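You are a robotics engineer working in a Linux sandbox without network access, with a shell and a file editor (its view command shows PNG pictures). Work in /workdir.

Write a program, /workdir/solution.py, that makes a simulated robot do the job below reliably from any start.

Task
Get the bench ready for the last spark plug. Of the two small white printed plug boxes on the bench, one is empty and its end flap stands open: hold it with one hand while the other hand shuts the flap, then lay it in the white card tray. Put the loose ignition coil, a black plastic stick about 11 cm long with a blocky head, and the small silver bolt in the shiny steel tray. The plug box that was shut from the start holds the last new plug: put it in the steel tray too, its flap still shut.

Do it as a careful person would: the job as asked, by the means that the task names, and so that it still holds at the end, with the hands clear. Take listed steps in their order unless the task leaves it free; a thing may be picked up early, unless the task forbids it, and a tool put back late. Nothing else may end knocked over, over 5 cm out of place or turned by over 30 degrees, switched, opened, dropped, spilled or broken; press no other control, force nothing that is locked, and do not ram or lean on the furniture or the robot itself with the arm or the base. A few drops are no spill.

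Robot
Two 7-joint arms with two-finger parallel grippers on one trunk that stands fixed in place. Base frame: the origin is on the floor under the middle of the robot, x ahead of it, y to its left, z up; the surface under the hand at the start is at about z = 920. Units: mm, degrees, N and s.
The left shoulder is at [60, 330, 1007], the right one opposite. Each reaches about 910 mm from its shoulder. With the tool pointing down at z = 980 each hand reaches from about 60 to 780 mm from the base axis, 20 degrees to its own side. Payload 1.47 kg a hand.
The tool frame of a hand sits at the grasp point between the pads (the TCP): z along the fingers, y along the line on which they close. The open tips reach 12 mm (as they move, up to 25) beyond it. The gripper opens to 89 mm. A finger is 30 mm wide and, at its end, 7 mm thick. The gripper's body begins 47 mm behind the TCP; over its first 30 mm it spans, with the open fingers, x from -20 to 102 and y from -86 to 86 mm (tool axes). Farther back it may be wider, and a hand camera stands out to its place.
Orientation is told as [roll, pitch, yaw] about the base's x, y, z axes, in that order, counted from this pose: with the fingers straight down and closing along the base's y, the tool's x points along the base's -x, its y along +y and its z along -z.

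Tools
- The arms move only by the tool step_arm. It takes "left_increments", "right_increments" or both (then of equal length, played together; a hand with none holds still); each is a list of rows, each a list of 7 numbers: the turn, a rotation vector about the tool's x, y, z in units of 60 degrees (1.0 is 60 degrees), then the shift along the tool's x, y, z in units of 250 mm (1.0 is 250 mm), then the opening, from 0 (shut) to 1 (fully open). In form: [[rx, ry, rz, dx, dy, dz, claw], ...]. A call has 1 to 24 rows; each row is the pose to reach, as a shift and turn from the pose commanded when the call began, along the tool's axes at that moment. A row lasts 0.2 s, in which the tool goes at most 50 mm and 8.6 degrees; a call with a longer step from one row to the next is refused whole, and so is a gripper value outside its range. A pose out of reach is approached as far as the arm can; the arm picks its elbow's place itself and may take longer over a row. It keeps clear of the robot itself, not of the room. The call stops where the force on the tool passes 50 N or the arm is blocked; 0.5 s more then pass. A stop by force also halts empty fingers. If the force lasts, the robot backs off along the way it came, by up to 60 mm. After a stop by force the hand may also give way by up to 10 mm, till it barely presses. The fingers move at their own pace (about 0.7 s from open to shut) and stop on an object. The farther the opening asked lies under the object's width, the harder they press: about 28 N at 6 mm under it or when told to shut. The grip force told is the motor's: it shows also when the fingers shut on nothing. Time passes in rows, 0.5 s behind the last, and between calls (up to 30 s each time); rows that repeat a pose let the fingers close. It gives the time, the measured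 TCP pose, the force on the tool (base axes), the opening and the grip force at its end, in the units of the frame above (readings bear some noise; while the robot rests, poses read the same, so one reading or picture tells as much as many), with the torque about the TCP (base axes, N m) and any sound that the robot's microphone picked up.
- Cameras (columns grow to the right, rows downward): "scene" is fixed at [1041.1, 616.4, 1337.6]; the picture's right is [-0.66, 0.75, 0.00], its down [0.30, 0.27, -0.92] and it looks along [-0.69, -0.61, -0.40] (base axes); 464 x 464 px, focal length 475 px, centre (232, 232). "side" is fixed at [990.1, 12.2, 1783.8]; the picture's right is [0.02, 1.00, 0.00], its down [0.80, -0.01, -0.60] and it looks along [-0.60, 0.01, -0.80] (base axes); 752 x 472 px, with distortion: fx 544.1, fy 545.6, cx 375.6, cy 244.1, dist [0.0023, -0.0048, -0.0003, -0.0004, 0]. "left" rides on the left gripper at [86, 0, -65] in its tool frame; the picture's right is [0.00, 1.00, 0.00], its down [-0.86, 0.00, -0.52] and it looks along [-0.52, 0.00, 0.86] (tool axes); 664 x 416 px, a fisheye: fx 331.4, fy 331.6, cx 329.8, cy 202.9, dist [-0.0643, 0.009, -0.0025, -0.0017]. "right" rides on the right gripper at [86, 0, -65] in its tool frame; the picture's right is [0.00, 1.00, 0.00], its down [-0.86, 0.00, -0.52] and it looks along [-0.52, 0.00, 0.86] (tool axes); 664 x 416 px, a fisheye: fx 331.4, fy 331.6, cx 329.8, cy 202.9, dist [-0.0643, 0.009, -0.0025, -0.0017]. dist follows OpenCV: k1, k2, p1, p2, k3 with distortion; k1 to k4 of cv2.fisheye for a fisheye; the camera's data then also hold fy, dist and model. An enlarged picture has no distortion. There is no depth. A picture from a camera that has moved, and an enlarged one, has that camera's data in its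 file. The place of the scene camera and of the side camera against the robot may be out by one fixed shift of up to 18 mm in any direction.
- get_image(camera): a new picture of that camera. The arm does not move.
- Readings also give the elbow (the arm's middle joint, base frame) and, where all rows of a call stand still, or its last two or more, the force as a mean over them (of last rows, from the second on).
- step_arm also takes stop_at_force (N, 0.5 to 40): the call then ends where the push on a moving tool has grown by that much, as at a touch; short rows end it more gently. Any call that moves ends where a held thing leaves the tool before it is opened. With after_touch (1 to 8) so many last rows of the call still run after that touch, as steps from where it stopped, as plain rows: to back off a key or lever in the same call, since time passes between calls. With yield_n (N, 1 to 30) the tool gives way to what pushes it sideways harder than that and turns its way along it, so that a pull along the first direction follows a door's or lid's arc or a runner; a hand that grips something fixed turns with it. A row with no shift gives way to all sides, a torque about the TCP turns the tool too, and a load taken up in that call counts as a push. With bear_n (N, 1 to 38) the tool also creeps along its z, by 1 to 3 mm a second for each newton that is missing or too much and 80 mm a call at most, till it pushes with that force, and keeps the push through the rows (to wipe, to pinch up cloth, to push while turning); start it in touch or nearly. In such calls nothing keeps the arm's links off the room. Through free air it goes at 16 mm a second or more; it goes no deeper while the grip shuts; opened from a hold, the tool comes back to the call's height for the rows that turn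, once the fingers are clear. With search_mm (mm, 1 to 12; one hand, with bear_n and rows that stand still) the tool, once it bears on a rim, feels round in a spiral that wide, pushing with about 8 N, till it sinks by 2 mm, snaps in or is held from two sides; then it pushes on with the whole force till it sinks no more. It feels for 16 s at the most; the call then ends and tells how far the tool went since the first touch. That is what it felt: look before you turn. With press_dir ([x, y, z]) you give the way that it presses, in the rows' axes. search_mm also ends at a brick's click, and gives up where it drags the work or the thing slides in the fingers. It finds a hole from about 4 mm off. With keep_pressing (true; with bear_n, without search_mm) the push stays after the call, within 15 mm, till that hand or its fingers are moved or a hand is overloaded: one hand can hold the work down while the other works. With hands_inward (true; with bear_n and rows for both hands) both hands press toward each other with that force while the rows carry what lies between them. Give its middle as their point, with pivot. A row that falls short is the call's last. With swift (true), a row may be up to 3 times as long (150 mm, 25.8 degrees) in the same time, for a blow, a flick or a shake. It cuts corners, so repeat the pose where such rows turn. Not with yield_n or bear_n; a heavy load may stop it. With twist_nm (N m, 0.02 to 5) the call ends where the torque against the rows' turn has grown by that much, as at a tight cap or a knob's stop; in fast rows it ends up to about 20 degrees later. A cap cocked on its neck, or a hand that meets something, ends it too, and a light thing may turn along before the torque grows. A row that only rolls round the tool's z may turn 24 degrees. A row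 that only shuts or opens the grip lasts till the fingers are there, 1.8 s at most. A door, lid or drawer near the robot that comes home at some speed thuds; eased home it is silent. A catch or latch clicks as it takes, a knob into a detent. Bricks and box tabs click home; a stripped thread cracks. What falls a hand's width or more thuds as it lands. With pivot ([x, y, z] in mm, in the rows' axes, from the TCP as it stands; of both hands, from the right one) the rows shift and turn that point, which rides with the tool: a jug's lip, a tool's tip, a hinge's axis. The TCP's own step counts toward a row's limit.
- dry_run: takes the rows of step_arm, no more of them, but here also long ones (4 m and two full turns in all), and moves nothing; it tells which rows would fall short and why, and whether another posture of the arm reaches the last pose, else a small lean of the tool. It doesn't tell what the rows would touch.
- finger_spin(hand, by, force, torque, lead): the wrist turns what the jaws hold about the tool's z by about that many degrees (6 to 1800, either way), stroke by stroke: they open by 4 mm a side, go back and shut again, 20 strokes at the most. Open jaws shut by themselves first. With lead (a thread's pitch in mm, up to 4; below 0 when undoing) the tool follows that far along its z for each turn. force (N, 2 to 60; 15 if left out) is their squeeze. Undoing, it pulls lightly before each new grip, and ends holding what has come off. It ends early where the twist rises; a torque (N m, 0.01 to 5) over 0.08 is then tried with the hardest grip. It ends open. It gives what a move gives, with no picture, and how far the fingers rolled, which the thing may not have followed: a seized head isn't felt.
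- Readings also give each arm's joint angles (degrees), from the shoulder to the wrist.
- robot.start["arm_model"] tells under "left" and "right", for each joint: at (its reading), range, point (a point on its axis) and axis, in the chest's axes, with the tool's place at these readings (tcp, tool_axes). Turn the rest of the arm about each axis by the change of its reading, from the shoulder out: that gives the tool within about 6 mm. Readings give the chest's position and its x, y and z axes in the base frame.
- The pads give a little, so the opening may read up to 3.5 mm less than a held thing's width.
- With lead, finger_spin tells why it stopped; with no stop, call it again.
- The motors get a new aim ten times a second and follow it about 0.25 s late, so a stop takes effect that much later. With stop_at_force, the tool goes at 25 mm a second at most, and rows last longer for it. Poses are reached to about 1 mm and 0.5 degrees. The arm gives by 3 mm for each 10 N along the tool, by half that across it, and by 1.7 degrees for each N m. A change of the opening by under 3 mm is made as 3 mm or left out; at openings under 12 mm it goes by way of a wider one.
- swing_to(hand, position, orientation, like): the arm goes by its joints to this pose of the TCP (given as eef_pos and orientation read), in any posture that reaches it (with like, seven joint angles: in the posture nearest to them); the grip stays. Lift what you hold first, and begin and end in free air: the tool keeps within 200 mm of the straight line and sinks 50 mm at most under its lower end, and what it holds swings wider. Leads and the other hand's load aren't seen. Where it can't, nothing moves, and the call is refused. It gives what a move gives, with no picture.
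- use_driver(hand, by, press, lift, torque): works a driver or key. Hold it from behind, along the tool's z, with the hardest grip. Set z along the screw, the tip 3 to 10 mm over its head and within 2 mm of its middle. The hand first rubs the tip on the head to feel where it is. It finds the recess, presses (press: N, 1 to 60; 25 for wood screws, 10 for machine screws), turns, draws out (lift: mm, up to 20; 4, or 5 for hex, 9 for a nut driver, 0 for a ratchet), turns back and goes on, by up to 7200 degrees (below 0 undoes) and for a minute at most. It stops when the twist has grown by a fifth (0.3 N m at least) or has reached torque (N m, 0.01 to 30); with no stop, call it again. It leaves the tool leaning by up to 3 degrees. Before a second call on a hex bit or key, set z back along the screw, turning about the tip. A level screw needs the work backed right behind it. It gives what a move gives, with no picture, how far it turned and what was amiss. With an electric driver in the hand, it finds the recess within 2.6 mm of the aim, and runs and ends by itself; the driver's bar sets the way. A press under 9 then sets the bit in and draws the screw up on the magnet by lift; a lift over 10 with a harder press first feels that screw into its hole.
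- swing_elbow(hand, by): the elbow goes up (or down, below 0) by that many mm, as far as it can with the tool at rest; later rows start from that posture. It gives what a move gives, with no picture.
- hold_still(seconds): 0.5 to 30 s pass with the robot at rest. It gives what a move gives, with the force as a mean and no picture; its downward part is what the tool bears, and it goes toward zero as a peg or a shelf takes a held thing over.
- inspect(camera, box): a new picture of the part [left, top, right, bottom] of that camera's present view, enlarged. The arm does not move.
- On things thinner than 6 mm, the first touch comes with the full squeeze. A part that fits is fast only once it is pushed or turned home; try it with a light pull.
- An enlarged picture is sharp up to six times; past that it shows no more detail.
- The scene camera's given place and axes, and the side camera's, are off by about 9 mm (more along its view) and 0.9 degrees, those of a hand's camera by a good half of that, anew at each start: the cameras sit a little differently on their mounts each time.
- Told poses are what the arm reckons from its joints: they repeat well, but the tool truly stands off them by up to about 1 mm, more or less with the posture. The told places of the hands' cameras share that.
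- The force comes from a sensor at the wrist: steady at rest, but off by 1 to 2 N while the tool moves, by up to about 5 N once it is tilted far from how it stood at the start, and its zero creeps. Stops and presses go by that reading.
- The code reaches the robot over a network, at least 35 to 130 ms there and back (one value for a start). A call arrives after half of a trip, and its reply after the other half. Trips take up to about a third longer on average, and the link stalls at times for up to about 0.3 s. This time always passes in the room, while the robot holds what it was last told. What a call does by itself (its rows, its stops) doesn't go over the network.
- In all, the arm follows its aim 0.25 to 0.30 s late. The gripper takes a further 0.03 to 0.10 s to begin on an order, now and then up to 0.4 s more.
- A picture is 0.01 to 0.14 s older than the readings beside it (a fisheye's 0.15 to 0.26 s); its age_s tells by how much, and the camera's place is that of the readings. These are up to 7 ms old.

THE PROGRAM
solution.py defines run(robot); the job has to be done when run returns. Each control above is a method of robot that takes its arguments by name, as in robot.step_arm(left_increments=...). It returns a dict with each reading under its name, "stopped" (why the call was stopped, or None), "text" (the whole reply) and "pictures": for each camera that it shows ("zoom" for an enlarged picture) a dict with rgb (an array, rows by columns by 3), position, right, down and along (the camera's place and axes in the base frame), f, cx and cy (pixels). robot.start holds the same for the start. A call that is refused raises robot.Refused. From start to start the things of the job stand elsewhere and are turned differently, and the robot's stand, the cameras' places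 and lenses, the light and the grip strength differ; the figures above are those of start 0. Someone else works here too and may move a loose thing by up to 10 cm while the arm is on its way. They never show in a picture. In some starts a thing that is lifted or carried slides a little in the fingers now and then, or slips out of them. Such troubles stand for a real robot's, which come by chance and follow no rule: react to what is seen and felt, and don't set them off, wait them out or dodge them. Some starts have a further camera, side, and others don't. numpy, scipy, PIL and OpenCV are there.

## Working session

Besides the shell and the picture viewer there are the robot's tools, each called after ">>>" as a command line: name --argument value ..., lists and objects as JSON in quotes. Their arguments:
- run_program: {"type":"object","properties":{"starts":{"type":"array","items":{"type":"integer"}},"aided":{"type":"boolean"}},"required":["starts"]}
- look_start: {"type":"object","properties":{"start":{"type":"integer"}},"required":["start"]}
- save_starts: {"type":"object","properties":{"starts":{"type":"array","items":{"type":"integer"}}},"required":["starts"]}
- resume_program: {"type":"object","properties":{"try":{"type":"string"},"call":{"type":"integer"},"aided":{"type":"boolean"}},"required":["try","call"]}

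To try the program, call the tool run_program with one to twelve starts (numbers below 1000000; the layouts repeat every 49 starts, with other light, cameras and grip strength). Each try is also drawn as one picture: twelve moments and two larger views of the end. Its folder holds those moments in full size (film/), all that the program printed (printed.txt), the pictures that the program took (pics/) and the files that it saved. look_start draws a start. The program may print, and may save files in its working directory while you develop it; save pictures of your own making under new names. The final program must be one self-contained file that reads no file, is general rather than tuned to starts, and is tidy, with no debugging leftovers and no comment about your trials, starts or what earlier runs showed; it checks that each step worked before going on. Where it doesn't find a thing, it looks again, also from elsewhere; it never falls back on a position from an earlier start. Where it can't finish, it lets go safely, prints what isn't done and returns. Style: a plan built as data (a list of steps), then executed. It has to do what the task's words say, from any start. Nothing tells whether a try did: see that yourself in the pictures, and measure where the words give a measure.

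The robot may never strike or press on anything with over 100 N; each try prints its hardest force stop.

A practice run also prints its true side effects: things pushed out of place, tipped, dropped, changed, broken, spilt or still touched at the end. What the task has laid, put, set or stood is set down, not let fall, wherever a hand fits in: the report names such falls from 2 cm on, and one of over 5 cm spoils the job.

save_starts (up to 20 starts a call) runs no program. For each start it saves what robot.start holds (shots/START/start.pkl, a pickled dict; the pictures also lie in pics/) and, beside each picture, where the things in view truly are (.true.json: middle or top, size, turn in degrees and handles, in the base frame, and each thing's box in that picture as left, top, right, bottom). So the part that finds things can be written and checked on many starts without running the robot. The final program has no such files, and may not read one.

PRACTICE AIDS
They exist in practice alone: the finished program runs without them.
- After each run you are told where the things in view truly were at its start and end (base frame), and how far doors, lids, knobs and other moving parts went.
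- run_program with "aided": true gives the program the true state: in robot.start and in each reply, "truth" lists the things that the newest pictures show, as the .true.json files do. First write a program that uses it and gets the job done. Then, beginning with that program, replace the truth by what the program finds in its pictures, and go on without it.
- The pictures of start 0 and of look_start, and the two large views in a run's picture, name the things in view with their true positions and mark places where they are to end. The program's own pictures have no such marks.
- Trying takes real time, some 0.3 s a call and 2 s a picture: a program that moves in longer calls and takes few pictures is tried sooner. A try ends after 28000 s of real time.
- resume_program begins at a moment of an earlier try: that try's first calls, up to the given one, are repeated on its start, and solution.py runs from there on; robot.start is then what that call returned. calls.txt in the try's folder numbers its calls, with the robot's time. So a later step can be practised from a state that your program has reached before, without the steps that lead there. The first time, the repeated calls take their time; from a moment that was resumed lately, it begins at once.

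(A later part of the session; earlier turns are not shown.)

>>> run_program --starts '[126,113,130,131,132,133,134,135,136,137,138,139]' --aided true

```text
start 126: the program ran to its end; ended at 269 s after 141 calls; force stops 0; side effects: none; picture: runs/021_start126/film.png
truly, at the start (base frame, mm): number 1 plug box middle [662.0, -400.0, 932.0], turned 82.0 degrees; end flap middle [670.0, -340.0, 953.0], turned to 130.0 degrees (shut 0.0, open 170.0); white card tray middle [289.0, -77.0, 935.0], turned -73.0 degrees; coil bolt middle [305.0, 103.0, 925.0], turned -90.0 degrees; steel parts tray middle [513.0, 40.0, 932.0], turned -85.0 degrees; ignition coil middle [707.0, 289.0, 932.0], turned -82.0 degrees; number 3 plug box middle [650.0, -200.0, 932.0], turned -90.0 degrees; cardboard plug sleeve middle [473.0, -130.0, 927.0], turned -80.0 degrees; cardboard plug sleeve middle [514.0, -204.0, 927.0], turned -150.0 degrees; old number 1 spark plug middle [646.0, 116.0, 927.0], turned 113.0 degrees; old number 2 spark plug middle [660.0, 61.0, 927.0], turned 96.0 degrees; blue rag middle [544.0, -585.0, 926.0], its own corners [[473.0, -727.0, 923.0], [478.0, -726.0, 929.0], [479.0, -445.0, 929.0], [475.0, -446.0, 923.0]], 53% lying open; vice jaw middle [192.0, -1000.0, 990.0], slid to 0.0 (shut 0.0, open 80.0); vice screw bar middle [118.0, -1000.0, 966.0], turned to 0.0 degrees (shut 0.0, open 200.0)
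truly, at the end (base frame, mm): number 1 plug box middle [291.0, -79.0, 936.0], turned -73.0 degrees; end flap middle [305.0, -128.0, 936.0], turned to 0.0 degrees (shut 0.0, open 170.0); white card tray middle [289.0, -77.0, 935.0], turned -73.0 degrees; coil bolt middle [551.0, -5.0, 929.0], turned -118.0 degrees; steel parts tray middle [513.0, 40.0, 932.0], turned -85.0 degrees; ignition coil middle [502.0, 24.0, 936.0], turned -86.0 degrees; number 3 plug box middle [534.0, 57.0, 936.0], turned 95.0 degrees; blue rag middle [544.0, -585.0, 926.0], its own corners [[473.0, -727.0, 923.0], [478.0, -726.0, 929.0], [479.0, -445.0, 929.0], [475.0, -446.0, 923.0]], 53% lying open; red screwdriver middle [585.0, 515.0, 933.0], turned -31.0 degrees; short extension bar middle [615.0, 679.0, 928.0], turned -90.0 degrees
truly, parts that move: end flap turns from 0 (shut) to 170 (open) degrees: 130 at the start, 0 to 130 on the way, 0 at the end; vice jaw slides from 0 (shut) to 80 (open) mm: 0 at the start, 0 to 0 on the way, 0 at the end; vice screw bar turns from 0 (shut) to 200 (open) degrees: 0 at the start, 0 to 0 on the way, 0 at the end; end flap turns from 0 (shut) to 170 (open) degrees: 130 at the start, 130 to 130 on the way, 130 at the end; end flap turns from 0 (shut) to 170 (open) degrees: 0 at the start, 0 to 0 on the way, 0 at the end; blue ratchet square drive turns from 0 (shut) to 360 (open) degrees: 0 at the start, 0 to 0 on the way, 0 at the end; blue ratchet reverse lever turns from -25 (shut) to 25 (open) degrees: 25 at the start, 25 to 25 on the way, 25 at the end; end flap turns from 0 (shut) to 170 (open) degrees: 130 at the start, 130 to 130 on the way, 130 at the end
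The bench is ready.

start 113: the program ran to its end; ended at 347 s after 178 calls; force stops 0; side effects: none; picture: runs/021_start113/film.png
truly, at the start (base frame, mm): number 1 plug box middle [422.0, -446.0, 932.0], turned -120.0 degrees; end flap middle [391.0, -498.0, 953.0], turned to 130.0 degrees (shut 0.0, open 170.0); white card tray middle [417.0, -234.0, 935.0], turned -155.0 degrees; coil bolt middle [355.0, 103.0, 925.0], turned -90.0 degrees; steel parts tray middle [485.0, 123.0, 932.0], turned 69.0 degrees; ignition coil middle [757.0, 289.0, 932.0], turned -82.0 degrees; number 3 plug box middle [700.0, -200.0, 932.0], turned -90.0 degrees; cardboard plug sleeve middle [523.0, -130.0, 927.0], turned -80.0 degrees; cardboard plug sleeve middle [564.0, -204.0, 927.0], turned -150.0 degrees; old number 1 spark plug middle [696.0, 116.0, 927.0], turned 113.0 degrees; old number 2 spark plug middle [710.0, 61.0, 927.0], turned 96.0 degrees; blue rag middle [594.0, -585.0, 926.0], its own corners [[523.0, -727.0, 923.0], [528.0, -726.0, 929.0], [529.0, -445.0, 929.0], [525.0, -446.0, 923.0]], 53% lying open; end flap middle [700.0, -251.0, 932.0], turned to 0.0 degrees (shut 0.0, open 170.0)
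truly, at the end (base frame, mm): number 1 plug box middle [413.0, -236.0, 936.0], turned -155.0 degrees; end flap middle [368.0, -257.0, 936.0], turned to 0.0 degrees (shut 0.0, open 170.0); white card tray middle [415.0, -234.0, 935.0], turned -155.0 degrees; coil bolt middle [499.0, 68.0, 929.0], turned -144.0 degrees; steel parts tray middle [486.0, 123.0, 932.0], turned 69.0 degrees; ignition coil middle [468.0, 114.0, 936.0], turned -112.0 degrees; number 3 plug box middle [511.0, 128.0, 936.0], turned 69.0 degrees; blue rag middle [594.0, -585.0, 926.0], its own corners [[523.0, -727.0, 923.0], [528.0, -726.0, 929.0], [529.0, -445.0, 929.0], [525.0, -446.0, 923.0]], 53% lying open; red screwdriver middle [635.0, 515.0, 933.0], turned -31.0 degrees
truly, parts that move: end flap turns from 0 (shut) to 170 (open) degrees: 130 at the start, 130 to 130 on the way, 130 at the end; end flap turns from 0 (shut) to 170 (open) degrees: 0 at the start, 0 to 0 on the way, 0 at the end; end flap turns from 0 (shut) to 170 (open) degrees: 130 at the start, 0 to 130 on the way, 0 at the end; blue ratchet reverse lever turns from -25 (shut) to 25 (open) degrees: 25 at the start, 25 to 25 on the way, 25 at the end; blue ratchet square drive turns from 0 (shut) to 360 (open) degrees: 0 at the start, 0 to 0 on the way, 0 at the end; end flap turns from 0 (shut) to 170 (open) degrees: 130 at the start, 130 to 130 on the way, 130 at the end; end flap turns from 0 (shut) to 170 (open) degrees: 130 at the start, 130 to 130 on the way, 130 at the end; end flap turns from 0 (shut) to 170 (open) degrees: 130 at the start, 130 to 130 on the way, 130 at the end
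Trying to put the full box in the steel tray: the full box met something on its way down.
Trying to put the full box in the steel tray: the full box is not between the fingers.
The bench is ready.

start 130: the program ran to its end; ended at 510 s after 282 calls; force stops 0; side effects: none; picture: runs/021_start130/film.png
truly, at the start (base frame, mm): number 1 plug box middle [797.0, -417.0, 932.0], turned -179.0 degrees; end flap middle [736.0, -418.0, 953.0], turned to 130.0 degrees (shut 0.0, open 170.0); white card tray middle [341.0, -55.0, 935.0], turned -173.0 degrees; coil bolt middle [355.0, 103.0, 925.0], turned -90.0 degrees; steel parts tray middle [560.0, 271.0, 932.0], turned 75.0 degrees; ignition coil middle [757.0, 289.0, 932.0], turned -82.0 degrees; number 3 plug box middle [700.0, -200.0, 932.0], turned -90.0 degrees; cardboard plug sleeve middle [523.0, -130.0, 927.0], turned -80.0 degrees; cardboard plug sleeve middle [564.0, -204.0, 927.0], turned -150.0 degrees; old number 1 spark plug middle [696.0, 116.0, 927.0], turned 113.0 degrees; old number 2 spark plug middle [710.0, 61.0, 927.0], turned 96.0 degrees
truly, at the end (base frame, mm): number 1 plug box middle [338.0, -56.0, 936.0], turned -173.0 degrees; end flap middle [288.0, -62.0, 936.0], turned to 0.0 degrees (shut 0.0, open 170.0); white card tray middle [341.0, -55.0, 935.0], turned -173.0 degrees; coil bolt middle [579.0, 217.0, 929.0], turned -138.0 degrees; steel parts tray middle [560.0, 271.0, 932.0], turned 75.0 degrees; ignition coil middle [545.0, 259.0, 936.0], turned -105.0 degrees; number 3 plug box middle [585.0, 280.0, 936.0], turned -105.0 degrees; blue rag middle [594.0, -585.0, 926.0], its own corners [[523.0, -727.0, 923.0], [528.0, -726.0,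 929.0], [529.0, -445.0, 929.0], [525.0, -446.0, 923.0]], 53% lying open; red screwdriver middle [635.0, 515.0, 933.0], turned -31.0 degrees
truly, parts that move: end flap turns from 0 (shut) to 170 (open) degrees: 130 at the start, 0 to 130 on the way, 0 at the end; blue ratchet square drive turns from 0 (shut) to 360 (open) degrees: 0 at the start, 0 to 0 on the way, 0 at the end; end flap turns from 0 (shut) to 170 (open) degrees: 130 at the start, 130 to 130 on the way, 130 at the end; end flap turns from 0 (shut) to 170 (open) degrees: 0 at the start, 0 to 0 on the way, 0 at the end; blue ratchet reverse lever turns from -25 (shut) to 25 (open) degrees: 25 at the start, 25 to 25 on the way, 25 at the end; end flap turns from 0 (shut) to 170 (open) degrees: 130 at the start, 130 to 130 on the way, 130 at the end; end flap turns from 0 (shut) to 170 (open) degrees: 130 at the start, 130 to 130 on the way, 130 at the end; end flap turns from 0 (shut) to 170 (open) degrees: 130 at the start, 130 to 130 on the way, 130 at the end
Trying to put the full box in the steel tray: the fingers hold something wider than the full box.
Trying to put the full box in the steel tray: the fingers hold something wider than the full box.
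Trying to put the full box in the steel tray: the fingers hold something wider than the full box.
Trying to put the full box in the steel tray: the full box had first to be drawn clear of what lies by it.
Trying to put the full box in the steel tray: the fingers hold something wider than the full box.
Trying to put the full box in the steel tray: the fingers hold something wider than the full box.
Trying to put the full box in the steel tray: the fingers hold something wider than the full box.
Trying to put the full box in the steel tray: the full box had first to be drawn clear of what lies by it.
The bench is ready.

start 131: the program ran to its end; ended at 295 s after 152 calls; force stops 0; side effects: none; picture: runs/021_start131/film.png
truly, at the start (base frame, mm): number 1 plug box middle [701.0, -274.0, 932.0], turned -150.0 degrees; end flap middle [649.0, -304.0, 953.0], turned to 130.0 degrees (shut 0.0, open 170.0); white card tray middle [435.0, -135.0, 935.0], turned 63.0 degrees; coil bolt middle [405.0, 154.0, 925.0], turned -90.0 degrees; steel parts tray middle [370.0, 279.0, 932.0], turned -165.0 degrees; ignition coil middle [807.0, 339.0, 932.0], turned -82.0 degrees; number 3 plug box middle [750.0, -150.0, 932.0], turned -90.0 degrees; cardboard plug sleeve middle [614.0, -154.0, 927.0], turned -150.0 degrees; cardboard plug sleeve middle [573.0, -80.0, 927.0], turned -80.0 degrees; blue rag middle [645.0, -535.0, 926.0], its own corners [[573.0, -677.0, 923.0], [578.0, -676.0, 929.0], [580.0, -395.0, 929.0], [576.0, -396.0, 923.0]], 53% lying open
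truly, at the end (base frame, mm): number 1 plug box middle [435.0, -138.0, 936.0], turned -117.0 degrees; end flap middle [412.0, -183.0, 936.0], turned to 0.0 degrees (shut 0.0, open 170.0); white card tray middle [435.0, -135.0, 935.0], turned 63.0 degrees; coil bolt middle [333.0, 234.0, 929.0], turned 162.0 degrees; steel parts tray middle [370.0, 279.0, 932.0], turned -165.0 degrees; ignition coil middle [357.0, 289.0, 936.0], turned -162.0 degrees; number 3 plug box middle [388.0, 262.0, 936.0], turned -166.0 degrees; end flap middle [340.0, 249.0, 936.0], turned to 0.0 degrees (shut 0.0, open 170.0); blue rag middle [645.0, -535.0, 926.0], its own corners [[573.0, -677.0, 923.0], [578.0, -676.0, 929.0], [580.0, -395.0, 929.0], [576.0, -396.0, 923.0]], 53% lying open
truly, parts that move: end flap turns from 0 (shut) to 170 (open) degrees: 130 at the start, 0 to 130 on the way, 0 at the end; end flap turns from 0 (shut) to 170 (open) degrees: 130 at the start, 130 to 130 on the way, 130 at the end; end flap turns from 0 (shut) to 170 (open) degrees: 0 at the start, 0 to 0 on the way, 0 at the end; blue ratchet reverse lever turns from -25 (shut) to 25 (open) degrees: 25 at the start, 25 to 25 on the way, 25 at the end; blue ratchet square drive turns from 0 (shut) to 360 (open) degrees: 0 at the start, 0 to 0 on the way, 0 at the end; end flap turns from 0 (shut) to 170 (open) degrees: 130 at the start, 130 to 130 on the way, 130 at the end; end flap turns from 0 (shut) to 170 (open) degrees: 130 at the start, 130 to 130 on the way, 130 at the end; end flap turns from 0 (shut) to 170 (open) degrees: 130 at the start, 130 to 130 on the way, 130 at the end
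Trying to shut the flap of the empty box: the empty box is no longer where it was.
The bench is ready.

start 132: the program ran to its end; ended at 272 s after 141 calls; force stops 0; side effects: none; picture: runs/021_start132/film.png
truly, at the start (base frame, mm): number 1 plug box middle [440.0, -325.0, 932.0], turned 69.0 degrees; end flap middle [461.0, -269.0, 953.0], turned to 130.0 degrees (shut 0.0, open 170.0); white card tray middle [400.0, 35.0, 935.0], turned 50.0 degrees; coil bolt middle [355.0, 203.0, 925.0], turned -90.0 degrees; steel parts tray middle [452.0, 271.0, 932.0], turned 80.0 degrees; ignition coil middle [757.0, 389.0, 932.0], turned -82.0 degrees; number 3 plug box middle [700.0, -100.0, 932.0], turned -90.0 degrees; cardboard plug sleeve middle [523.0, -30.0, 927.0], turned -80.0 degrees; cardboard plug sleeve middle [564.0, -104.0, 927.0], turned -150.0 degrees; old number 1 spark plug middle [696.0, 216.0, 927.0], turned 113.0 degrees; old number 2 spark plug middle [710.0, 161.0, 927.0], turned 96.0 degrees; end flap middle [700.0, -151.0, 932.0], turned to 0.0 degrees (shut 0.0, open 170.0)
truly, at the end (base frame, mm): number 1 plug box middle [398.0, 33.0, 936.0], turned -130.0 degrees; end flap middle [366.0, -6.0, 936.0], turned to 0.0 degrees (shut 0.0, open 170.0); white card tray middle [400.0, 35.0, 935.0], turned 50.0 degrees; coil bolt middle [477.0, 219.0, 929.0], turned -131.0 degrees; steel parts tray middle [452.0, 271.0, 932.0], turned 80.0 degrees; ignition coil middle [440.0, 262.0, 936.0], turned -100.0 degrees; number 3 plug box middle [476.0, 283.0, 936.0], turned -99.0 degrees; blue rag middle [594.0, -485.0, 926.0], its own corners [[523.0, -627.0, 923.0], [528.0, -626.0, 929.0], [530.0, -345.0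, 929.0], [526.0, -346.0, 923.0]], 53% lying open; end flap middle [468.0, 233.0, 936.0], turned to 0.0 degrees (shut 0.0, open 170.0); red screwdriver middle [635.0, 615.0, 933.0], turned -31.0 degrees
truly, parts that move: end flap turns from 0 (shut) to 170 (open) degrees: 130 at the start, 130 to 130 on the way, 130 at the end; end flap turns from 0 (shut) to 170 (open) degrees: 0 at the start, 0 to 0 on the way, 0 at the end; end flap turns from 0 (shut) to 170 (open) degrees: 130 at the start, 0 to 130 on the way, 0 at the end; blue ratchet square drive turns from 0 (shut) to 360 (open) degrees: 0 at the start, 0 to 0 on the way, 0 at the end; blue ratchet reverse lever turns from -25 (shut) to 25 (open) degrees: 25 at the start, 25 to 25 on the way, 25 at the end; end flap turns from 0 (shut) to 170 (open) degrees: 130 at the start, 130 to 130 on the way, 130 at the end; end flap turns from 0 (shut) to 170 (open) degrees: 130 at the start, 130 to 130 on the way, 130 at the end; end flap turns from 0 (shut) to 170 (open) degrees: 130 at the start, 130 to 130 on the way, 130 at the end
The bench is ready.

start 133: the program ran to its end; ended at 320 s after 165 calls; force stops 0; side effects: none; picture: runs/021_start133/film.png
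truly, at the start (base frame, mm): number 1 plug box middle [518.0, -241.0, 932.0], turned -95.0 degrees; end flap middle [513.0, -301.0, 953.0], turned to 130.0 degrees (shut 0.0, open 170.0); white card tray middle [318.0, -271.0, 935.0], turned -79.0 degrees; coil bolt middle [305.0, 153.0, 925.0], turned -90.0 degrees; steel parts tray middle [424.0, 331.0, 932.0], turned -59.0 degrees; ignition coil middle [707.0, 339.0, 932.0], turned -82.0 degrees; number 3 plug box middle [650.0, -150.0, 932.0], turned -90.0 degrees; cardboard plug sleeve middle [473.0, -80.0, 927.0], turned -80.0 degrees; cardboard plug sleeve middle [514.0, -154.0, 927.0], turned -150.0 degrees; old number 1 spark plug middle [646.0, 166.0, 927.0], turned 113.0 degrees; old number 2 spark plug middle [660.0, 111.0, 927.0], turned 96.0 degrees
truly, at the end (base frame, mm): number 1 plug box middle [317.0, -269.0, 936.0], turned 101.0 degrees; end flap middle [308.0, -220.0, 936.0], turned to 0.0 degrees (shut 0.0, open 170.0); white card tray middle [318.0, -271.0, 935.0], turned -79.0 degrees; coil bolt middle [428.0, 388.0, 929.0], turned -91.0 degrees; steel parts tray middle [423.0, 331.0, 932.0], turned -59.0 degrees; ignition coil middle [389.0, 326.0, 941.0], turned -166.0 degrees; number 3 plug box middle [449.0, 329.0, 936.0], turned -59.0 degrees; blue rag middle [544.0, -535.0, 926.0], its own corners [[473.0, -677.0, 923.0], [478.0, -676.0, 929.0], [480.0, -395.0, 929.0], [475.0, -396.0, 923.0]], 53% lying open; end flap middle [475.0, 286.0, 936.0], turned to 0.0 degrees (shut 0.0, open 170.0); red screwdriver middle [585.0, 565.0, 933.0], turned -31.0 degrees
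truly, parts that move: end flap turns from 0 (shut) to 170 (open) degrees: 130 at the start, 0 to 130 on the way, 0 at the end; blue ratchet square drive turns from 0 (shut) to 360 (open) degrees: 0 at the start, 0 to 0 on the way, 0 at the end; end flap turns from 0 (shut) to 170 (open) degrees: 130 at the start, 130 to 130 on the way, 130 at the end; end flap turns from 0 (shut) to 170 (open) degrees: 0 at the start, 0 to 0 on the way, 0 at the end; blue ratchet reverse lever turns from -25 (shut) to 25 (open) degrees: 25 at the start, 25 to 25 on the way, 25 at the end; end flap turns from 0 (shut) to 170 (open) degrees: 130 at the start, 130 to 130 on the way, 130 at the end; end flap turns from 0 (shut) to 170 (open) degrees: 130 at the start, 130 to 130 on the way, 130 at the end; end flap turns from 0 (shut) to 170 (open) degrees: 130 at the start, 130 to 130 on the way, 130 at the end
Trying to put the full box in the steel tray: the steel tray is not where it was.
The bench is ready.

start 134: the program ran to its end; ended at 272 s after 138 calls; force stops 0; side effects: none; picture: runs/021_start134/film.png
truly, at the start (base frame, mm): number 1 plug box middle [757.0, -193.0, 932.0], turned 178.0 degrees; end flap middle [697.0, -191.0, 953.0], turned to 130.0 degrees (shut 0.0, open 170.0); white card tray middle [404.0, 28.0, 935.0], turned -33.0 degrees; coil bolt middle [405.0, 204.0, 925.0], turned -90.0 degrees; steel parts tray middle [471.0, 391.0, 932.0], turned -15.0 degrees; ignition coil middle [807.0, 389.0, 932.0], turned -82.0 degrees; number 3 plug box middle [750.0, -100.0, 932.0], turned -90.0 degrees; cardboard plug sleeve middle [573.0, -30.0, 927.0], turned -80.0 degrees; cardboard plug sleeve middle [614.0, -104.0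, 927.0], turned -150.0 degrees
truly, at the end (base frame, mm): number 1 plug box middle [401.0, 29.0, 936.0], turned 147.0 degrees; end flap middle [359.0, 56.0, 936.0], turned to 0.0 degrees (shut 0.0, open 170.0); white card tray middle [404.0, 29.0, 935.0], turned -33.0 degrees; coil bolt middle [417.0, 371.0, 929.0], turned 132.0 degrees; steel parts tray middle [471.0, 391.0, 932.0], turned -15.0 degrees; ignition coil middle [461.0, 404.0, 936.0], turned 168.0 degrees; number 3 plug box middle [481.0, 366.0, 936.0], turned -15.0 degrees; end flap middle [529.0, 353.0, 936.0], turned to 0.0 degrees (shut 0.0, open 170.0); blue rag middle [645.0, -485.0, 926.0], its own corners [[573.0, -627.0, 923.0], [578.0, -626.0, 929.0], [580.0, -345.0, 929.0], [576.0, -346.0, 923.0]], 53% lying open
truly, parts that move: end flap turns from 0 (shut) to 170 (open) degrees: 130 at the start, 0 to 130 on the way, 0 at the end; blue ratchet square drive turns from 0 (shut) to 360 (open) degrees: 0 at the start, 0 to 0 on the way, 0 at the end; blue ratchet reverse lever turns from -25 (shut) to 25 (open) degrees: 25 at the start, 25 to 25 on the way, 25 at the end; end flap turns from 0 (shut) to 170 (open) degrees: 130 at the start, 130 to 130 on the way, 130 at the end; end flap turns from 0 (shut) to 170 (open) degrees: 0 at the start, 0 to 0 on the way, 0 at the end; end flap turns from 0 (shut) to 170 (open) degrees: 130 at the start, 130 to 130 on the way, 130 at the end; end flap turns from 0 (shut) to 170 (open) degrees: 130 at the start, 130 to 130 on the way, 130 at the end; end flap turns from 0 (shut) to 170 (open) degrees: 130 at the start, 130 to 130 on the way, 130 at the end
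The bench is ready.

start 135: the program ran to its end; ended at 277 s after 140 calls; force stops 0; side effects: none; picture: runs/021_start135/film.png
truly, at the start (base frame, mm): number 1 plug box middle [421.0, -332.0, 932.0], turned -82.0 degrees; end flap middle [429.0, -392.0, 953.0], turned to 130.0 degrees (shut 0.0, open 170.0); white card tray middle [290.0, -205.0, 935.0], turned -104.0 degrees; coil bolt middle [305.0, 203.0, 925.0], turned -90.0 degrees; steel parts tray middle [424.0, 238.0, 932.0], turned -29.0 degrees; ignition coil middle [707.0, 389.0, 932.0], turned -82.0 degrees; number 3 plug box middle [650.0, -100.0, 932.0], turned -90.0 degrees; cardboard plug sleeve middle [473.0, -30.0, 927.0], turned -80.0 degrees; cardboard plug sleeve middle [514.0, -104.0, 927.0], turned -150.0 degrees; old number 2 spark plug middle [660.0, 161.0, 927.0], turned 96.0 degrees; old number 1 spark plug middle [646.0, 216.0, 927.0], turned 113.0 degrees; end flap middle [650.0, -150.0, 932.0], turned to 0.0 degrees (shut 0.0, open 170.0)
truly, at the end (base frame, mm): number 1 plug box middle [291.0, -208.0, 936.0], turned -104.0 degrees; end flap middle [279.0, -256.0, 936.0], turned to 0.0 degrees (shut 0.0, open 170.0); white card tray middle [291.0, -205.0, 935.0], turned -104.0 degrees; coil bolt middle [366.0, 232.0, 929.0], turned 118.0 degrees; steel parts tray middle [424.0, 238.0, 932.0], turned -29.0 degrees; ignition coil middle [421.0, 254.0, 936.0], turned 150.0 degrees; number 3 plug box middle [426.0, 212.0, 936.0], turned -28.0 degrees; blue rag middle [544.0, -485.0, 926.0], its own corners [[473.0, -627.0, 923.0], [478.0, -626.0, 929.0], [480.0, -345.0, 929.0], [476.0, -346.0, 923.0]], 53% lying open; red screwdriver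 middle [585.0, 615.0, 933.0], turned -31.0 degrees; end flap middle [471.0, 188.0, 936.0], turned to 0.0 degrees (shut 0.0, open 170.0)
truly, parts that move: end flap turns from 0 (shut) to 170 (open) degrees: 130 at the start, 130 to 130 on the way, 130 at the end; end flap turns from 0 (shut) to 170 (open) degrees: 0 at the start, 0 to 0 on the way, 0 at the end; end flap turns from 0 (shut) to 170 (open) degrees: 130 at the start, 0 to 130 on the way, 0 at the end; blue ratchet square drive turns from 0 (shut) to 360 (open) degrees: 0 at the start, 0 to 0 on the way, 0 at the end; blue ratchet reverse lever turns from -25 (shut) to 25 (open) degrees: 25 at the start, 25 to 25 on the way, 25 at the end; end flap turns from 0 (shut) to 170 (open) degrees: 130 at the start, 130 to 130 on the way, 130 at the end; end flap turns from 0 (shut) to 170 (open) degrees: 130 at the start, 130 to 130 on the way, 130 at the end; end flap turns from 0 (shut) to 170 (open) degrees: 130 at the start, 130 to 130 on the way, 130 at the end
The bench is ready.

start 136: the program ran to its end; ended at 262 s after 140 calls; force stops 0; side effects: none; picture: runs/021_start136/film.png
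truly, at the start (base frame, mm): number 1 plug box middle [679.0, -204.0, 932.0], turned 146.0 degrees; end flap middle [629.0, -171.0, 953.0], turned to 130.0 degrees (shut 0.0, open 170.0); white card tray middle [348.0, 49.0, 935.0], turned -120.0 degrees; coil bolt middle [405.0, 203.0, 925.0], turned -90.0 degrees; steel parts tray middle [500.0, 338.0, 932.0], turned 57.0 degrees; ignition coil middle [807.0, 389.0, 932.0], turned -82.0 degrees; number 3 plug box middle [750.0, -100.0, 932.0], turned -90.0 degrees; vice jaw middle [292.0, -900.0, 990.0], slid to 0.0 (shut 0.0, open 80.0); blue rag middle [644.0, -485.0, 926.0], its own corners [[573.0, -627.0, 923.0], [578.0, -626.0, 929.0], [580.0, -345.0, 929.0], [576.0, -346.0, 923.0]], 53% lying open; vice screw bar middle [218.0, -900.0, 966.0], turned to 0.0 degrees (shut 0.0, open 200.0); cardboard plug sleeve middle [573.0, -30.0, 927.0], turned -80.0 degrees
truly, at the end (base frame, mm): number 1 plug box middle [347.0, 46.0, 936.0], turned -120.0 degrees; end flap middle [322.0, 2.0, 936.0], turned to 0.0 degrees (shut 0.0, open 170.0); white card tray middle [348.0, 49.0, 935.0], turned -120.0 degrees; coil bolt middle [503.0, 281.0, 929.0], turned -155.0 degrees; steel parts tray middle [500.0, 338.0, 932.0], turned 57.0 degrees; ignition coil middle [483.0, 337.0, 936.0], turned -122.0 degrees; number 3 plug box middle [527.0, 339.0, 936.0], turned -123.0 degrees; end flap middle [500.0, 297.0, 936.0], turned to 0.0 degrees (shut 0.0, open 170.0); blue rag middle [644.0, -485.0, 926.0], its own corners [[573.0, -627.0, 923.0], [578.0, -626.0, 929.0], [580.0, -345.0, 929.0], [576.0, -346.0, 923.0]], 53% lying open
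truly, parts that move: end flap turns from 0 (shut) to 170 (open) degrees: 130 at the start, 0 to 130 on the way, 0 at the end; vice jaw slides from 0 (shut) to 80 (open) mm: 0 at the start, 0 to 0 on the way, 0 at the end; vice screw bar turns from 0 (shut) to 200 (open) degrees: 0 at the start, 0 to 0 on the way, 0 at the end; blue ratchet square drive turns from 0 (shut) to 360 (open) degrees: 0 at the start, 0 to 0 on the way, 0 at the end; blue ratchet reverse lever turns from -25 (shut) to 25 (open) degrees: 25 at the start, 25 to 25 on the way, 25 at the end; end flap turns from 0 (shut) to 170 (open) degrees: 130 at the start, 130 to 130 on the way, 130 at the end; end flap turns from 0 (shut) to 170 (open) degrees: 0 at the start, 0 to 0 on the way, 0 at the end; end flap turns from 0 (shut) to 170 (open) degrees: 130 at the start, 130 to 130 on the way, 130 at the end
The bench is ready.

start 137: the program ran to its end; ended at 267 s after 141 calls; force stops 0; side effects: none; picture: runs/021_start137/film.png
truly, at the start (base frame, mm): number 1 plug box middle [687.0, -285.0, 932.0], turned 145.0 degrees; end flap middle [637.0, -250.0, 953.0], turned to 130.0 degrees (shut 0.0, open 170.0); white card tray middle [311.0, 11.0, 935.0], turned -95.0 degrees; coil bolt middle [355.0, 203.0, 925.0], turned -90.0 degrees; steel parts tray middle [552.0, 363.0, 932.0], turned 125.0 degrees; ignition coil middle [757.0, 389.0, 932.0], turned -82.0 degrees; number 3 plug box middle [700.0, -100.0, 932.0], turned -90.0 degrees; cardboard plug sleeve middle [523.0, -30.0, 927.0], turned -80.0 degrees; cardboard plug sleeve middle [564.0, -104.0, 927.0], turned -150.0 degrees; end flap middle [700.0, -151.0, 932.0], turned to 0.0 degrees (shut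 0.0, open 170.0)
truly, at the end (base frame, mm): number 1 plug box middle [311.0, 7.0, 936.0], turned -95.0 degrees; end flap middle [307.0, -43.0, 936.0], turned to 0.0 degrees (shut 0.0, open 170.0); white card tray middle [311.0, 11.0, 935.0], turned -95.0 degrees; coil bolt middle [501.0, 383.0, 929.0], turned 91.0 degrees; steel parts tray middle [552.0, 363.0, 932.0], turned 125.0 degrees; ignition coil middle [555.0, 377.0, 936.0], turned 125.0 degrees; number 3 plug box middle [544.0, 339.0, 936.0], turned -55.0 degrees; blue rag middle [594.0, -485.0, 926.0], its own corners [[523.0, -627.0, 923.0], [528.0, -626.0, 929.0], [530.0, -345.0, 929.0], [526.0, -346.0, 923.0]], 53% lying open; end flap middle [573.0, 297.0, 936.0], turned to 0.0 degrees (shut 0.0, open 170.0); red screwdriver middle [635.0, 615.0, 933.0], turned -31.0 degrees
truly, parts that move: end flap turns from 0 (shut) to 170 (open) degrees: 130 at the start, 130 to 130 on the way, 130 at the end; end flap turns from 0 (shut) to 170 (open) degrees: 0 at the start, 0 to 0 on the way, 0 at the end; end flap turns from 0 (shut) to 170 (open) degrees: 130 at the start, 0 to 130 on the way, 0 at the end; blue ratchet square drive turns from 0 (shut) to 360 (open) degrees: 0 at the start, 0 to 0 on the way, 0 at the end; blue ratchet reverse lever turns from -25 (shut) to 25 (open) degrees: 25 at the start, 25 to 25 on the way, 25 at the end; end flap turns from 0 (shut) to 170 (open) degrees: 130 at the start, 130 to 130 on the way, 130 at the end; end flap turns from 0 (shut) to 170 (open) degrees: 130 at the start, 130 to 130 on the way, 130 at the end; end flap turns from 0 (shut) to 170 (open) degrees: 130 at the start, 14.5 to 130 on the way, 14.5 at the end
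Trying to shut the flap of the empty box: the left hand cannot reach [ 489.   43. 1125.].
The bench is ready.

start 138: the program ran to its end; ended at 268 s after 142 calls; force stops 0; side effects: none; picture: runs/021_start138/film.png
truly, at the start (base frame, mm): number 1 plug box middle [518.0, -434.0, 932.0], turned -103.0 degrees; end flap middle [505.0, -493.0, 953.0], turned to 130.0 degrees (shut 0.0, open 170.0); white card tray middle [556.0, 94.0, 935.0], turned 155.0 degrees; coil bolt middle [405.0, 154.0, 925.0], turned -90.0 degrees; steel parts tray middle [380.0, 276.0, 932.0], turned 73.0 degrees; ignition coil middle [807.0, 339.0, 932.0], turned -82.0 degrees; number 3 plug box middle [750.0, -150.0, 932.0], turned -90.0 degrees; cardboard plug sleeve middle [573.0, -80.0, 927.0], turned -80.0 degrees; cardboard plug sleeve middle [614.0, -154.0, 927.0], turned -150.0 degrees; old number 1 spark plug middle [746.0, 166.0, 927.0], turned 113.0 degrees; old number 2 spark plug middle [760.0, 111.0, 927.0], turned 96.0 degrees; blue rag middle [645.0, -535.0, 926.0], its own corners [[573.0, -677.0, 923.0], [578.0, -676.0, 929.0], [580.0, -395.0, 929.0], [576.0, -396.0, 923.0]], 53% lying open
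truly, at the end (base frame, mm): number 1 plug box middle [560.0, 93.0, 936.0], turned -25.0 degrees; end flap middle [605.0, 72.0, 936.0], turned to 0.0 degrees (shut 0.0, open 170.0); white card tray middle [556.0, 94.0, 935.0], turned 155.0 degrees; coil bolt middle [399.0, 221.0, 929.0], turned -139.0 degrees; steel parts tray middle [380.0, 276.0, 932.0], turned 73.0 degrees; ignition coil middle [364.0, 265.0, 936.0], turned -108.0 degrees; number 3 plug box middle [405.0, 285.0, 936.0], turned -107.0 degrees; end flap middle [390.0, 237.0, 936.0], turned to 0.0 degrees (shut 0.0, open 170.0); blue rag middle [645.0, -535.0, 926.0], its own corners [[573.0, -677.0, 923.0], [578.0, -676.0, 929.0], [580.0, -395.0, 929.0], [576.0, -396.0, 923.0]], 53% lying open
truly, parts that move: end flap turns from 0 (shut) to 170 (open) degrees: 130 at the start, -0 to 130 on the way, 0 at the end; end flap turns from 0 (shut) to 170 (open) degrees: 130 at the start, 130 to 130 on the way, 130 at the end; end flap turns from 0 (shut) to 170 (open) degrees: 0 at the start, 0 to 0 on the way, 0 at the end; blue ratchet reverse lever turns from -25 (shut) to 25 (open) degrees: 25 at the start, 25 to 25 on the way, 25 at the end; blue ratchet square drive turns from 0 (shut) to 360 (open) degrees: 0 at the start, 0 to 0 on the way, 0 at the end; end flap turns from 0 (shut) to 170 (open) degrees: 0 at the start, 0 to 0 on the way, 0 at the end; end flap turns from 0 (shut) to 170 (open) degrees: 0 at the start, 0 to 0 on the way, 0 at the end; end flap turns from 0 (shut) to 170 (open) degrees: 0 at the start, 0 to 0 on the way, 0 at the end
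The bench is ready.

start 139: the program ran to its end; ended at 303 s after 164 calls; force stops 0; side effects: none; picture: runs/021_start139/film.png
truly, at the start (base frame, mm): number 1 plug box middle [777.0, -325.0, 932.0], turned -121.0 degrees; end flap middle [746.0, -377.0, 953.0], turned to 130.0 degrees (shut 0.0, open 170.0); white card tray middle [367.0, -121.0, 935.0], turned 141.0 degrees; coil bolt middle [405.0, 203.0, 925.0], turned -90.0 degrees; steel parts tray middle [588.0, 213.0, 932.0], turned -60.0 degrees; ignition coil middle [807.0, 389.0, 932.0], turned -82.0 degrees; number 3 plug box middle [750.0, -100.0, 932.0], turned -90.0 degrees; cardboard plug sleeve middle [573.0, -30.0, 927.0], turned -80.0 degrees; cardboard plug sleeve middle [614.0, -104.0, 927.0], turned -150.0 degrees
truly, at the end (base frame, mm): number 1 plug box middle [366.0, -122.0, 936.0], turned 142.0 degrees; end flap middle [326.0, -91.0, 936.0], turned to 0.0 degrees (shut 0.0, open 170.0); white card tray middle [367.0, -121.0, 935.0], turned 141.0 degrees; coil bolt middle [538.0, 237.0, 929.0], turned 87.0 degrees; steel parts tray middle [588.0, 213.0, 932.0], turned -60.0 degrees; ignition coil middle [594.0, 227.0, 936.0], turned 118.0 degrees; number 3 plug box middle [576.0, 188.0, 936.0], turned -61.0 degrees; blue rag middle [644.0, -485.0, 926.0], its own corners [[573.0, -627.0, 923.0], [578.0, -626.0, 929.0], [580.0, -345.0, 929.0], [576.0, -346.0, 923.0]], 53% lying open
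truly, parts that move: end flap turns from 0 (shut) to 170 (open) degrees: 130 at the start, 0 to 130 on the way, 0 at the end; blue ratchet square drive turns from 0 (shut) to 360 (open) degrees: 0 at the start, 0 to 0 on the way, 0 at the end; blue ratchet reverse lever turns from -25 (shut) to 25 (open) degrees: 25 at the start, 25 to 25 on the way, 25 at the end; end flap turns from 0 (shut) to 170 (open) degrees: 130 at the start, 130 to 130 on the way, 130 at the end; end flap turns from 0 (shut) to 170 (open) degrees: 0 at the start, 0 to 0 on the way, 0 at the end; end flap turns from 0 (shut) to 170 (open) degrees: 130 at the start, 130 to 130 on the way, 130 at the end; end flap turns from 0 (shut) to 170 (open) degrees: 130 at the start, 130 to 130 on the way, 130 at the end; end flap turns from 0 (shut) to 170 (open) degrees: 130 at the start, 130 to 130 on the way, 130 at the end
Trying to put the coil in the steel tray: the coil is no longer where it was.
Trying to put the coil in the steel tray: the fingers hold something wider than the coil.
The bench is ready.
```

```bash
cd /workdir && ls && ls src dev && wc -l src/* && cat dev/L && ls -d tries/* 2>/dev/null | tail -20
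```

```text
__pycache__
dev
pics
runs
shots
solution.py
src
start0
dev:
L
base.py
beside.py
bolt.py
build.sh
collect.py
data.py
debug.py
e1.py
e2.py
e3.py
ev.py
ev2.py
ev3.py
ev4.py
ev5.py
held.py
hold2.py
ident.py
inject.py
kin0.py
lab.py
mont.py
pack.py
plantest.py
shine.py
sub.py
sum4.py
tab.py
vw.py

src:
00_head.py
10_view.py
20_shapes.py
30_find.py
40_arm.py
50_plan.py
60_job.py
70_run.py
  136 src/00_head.py
  185 src/10_view.py
  180 src/20_shapes.py
  274 src/30_find.py
  239 src/40_arm.py
  241 src/50_plan.py
  496 src/60_job.py
   46 src/70_run.py
 1797 total
#!/bin/bash
# dev/L run from to [all]
f=$(ls -d /workdir/runs/$1)/log.txt
awk -v a=${2:-0} -v b=${3:-9999} '{s=$0; sub(/^\[ */,"",s); n=s+0; if (n>=a && n<=b) print}' $f | if [ -n "$4" ]; then cat; else grep -v '^\[[ 0-9.]*\]    '; fi | sed 's/ pitch-\?0 roll-\?0//g; s/\.0\([],]\)/\1/g' | cut -c1-230
```

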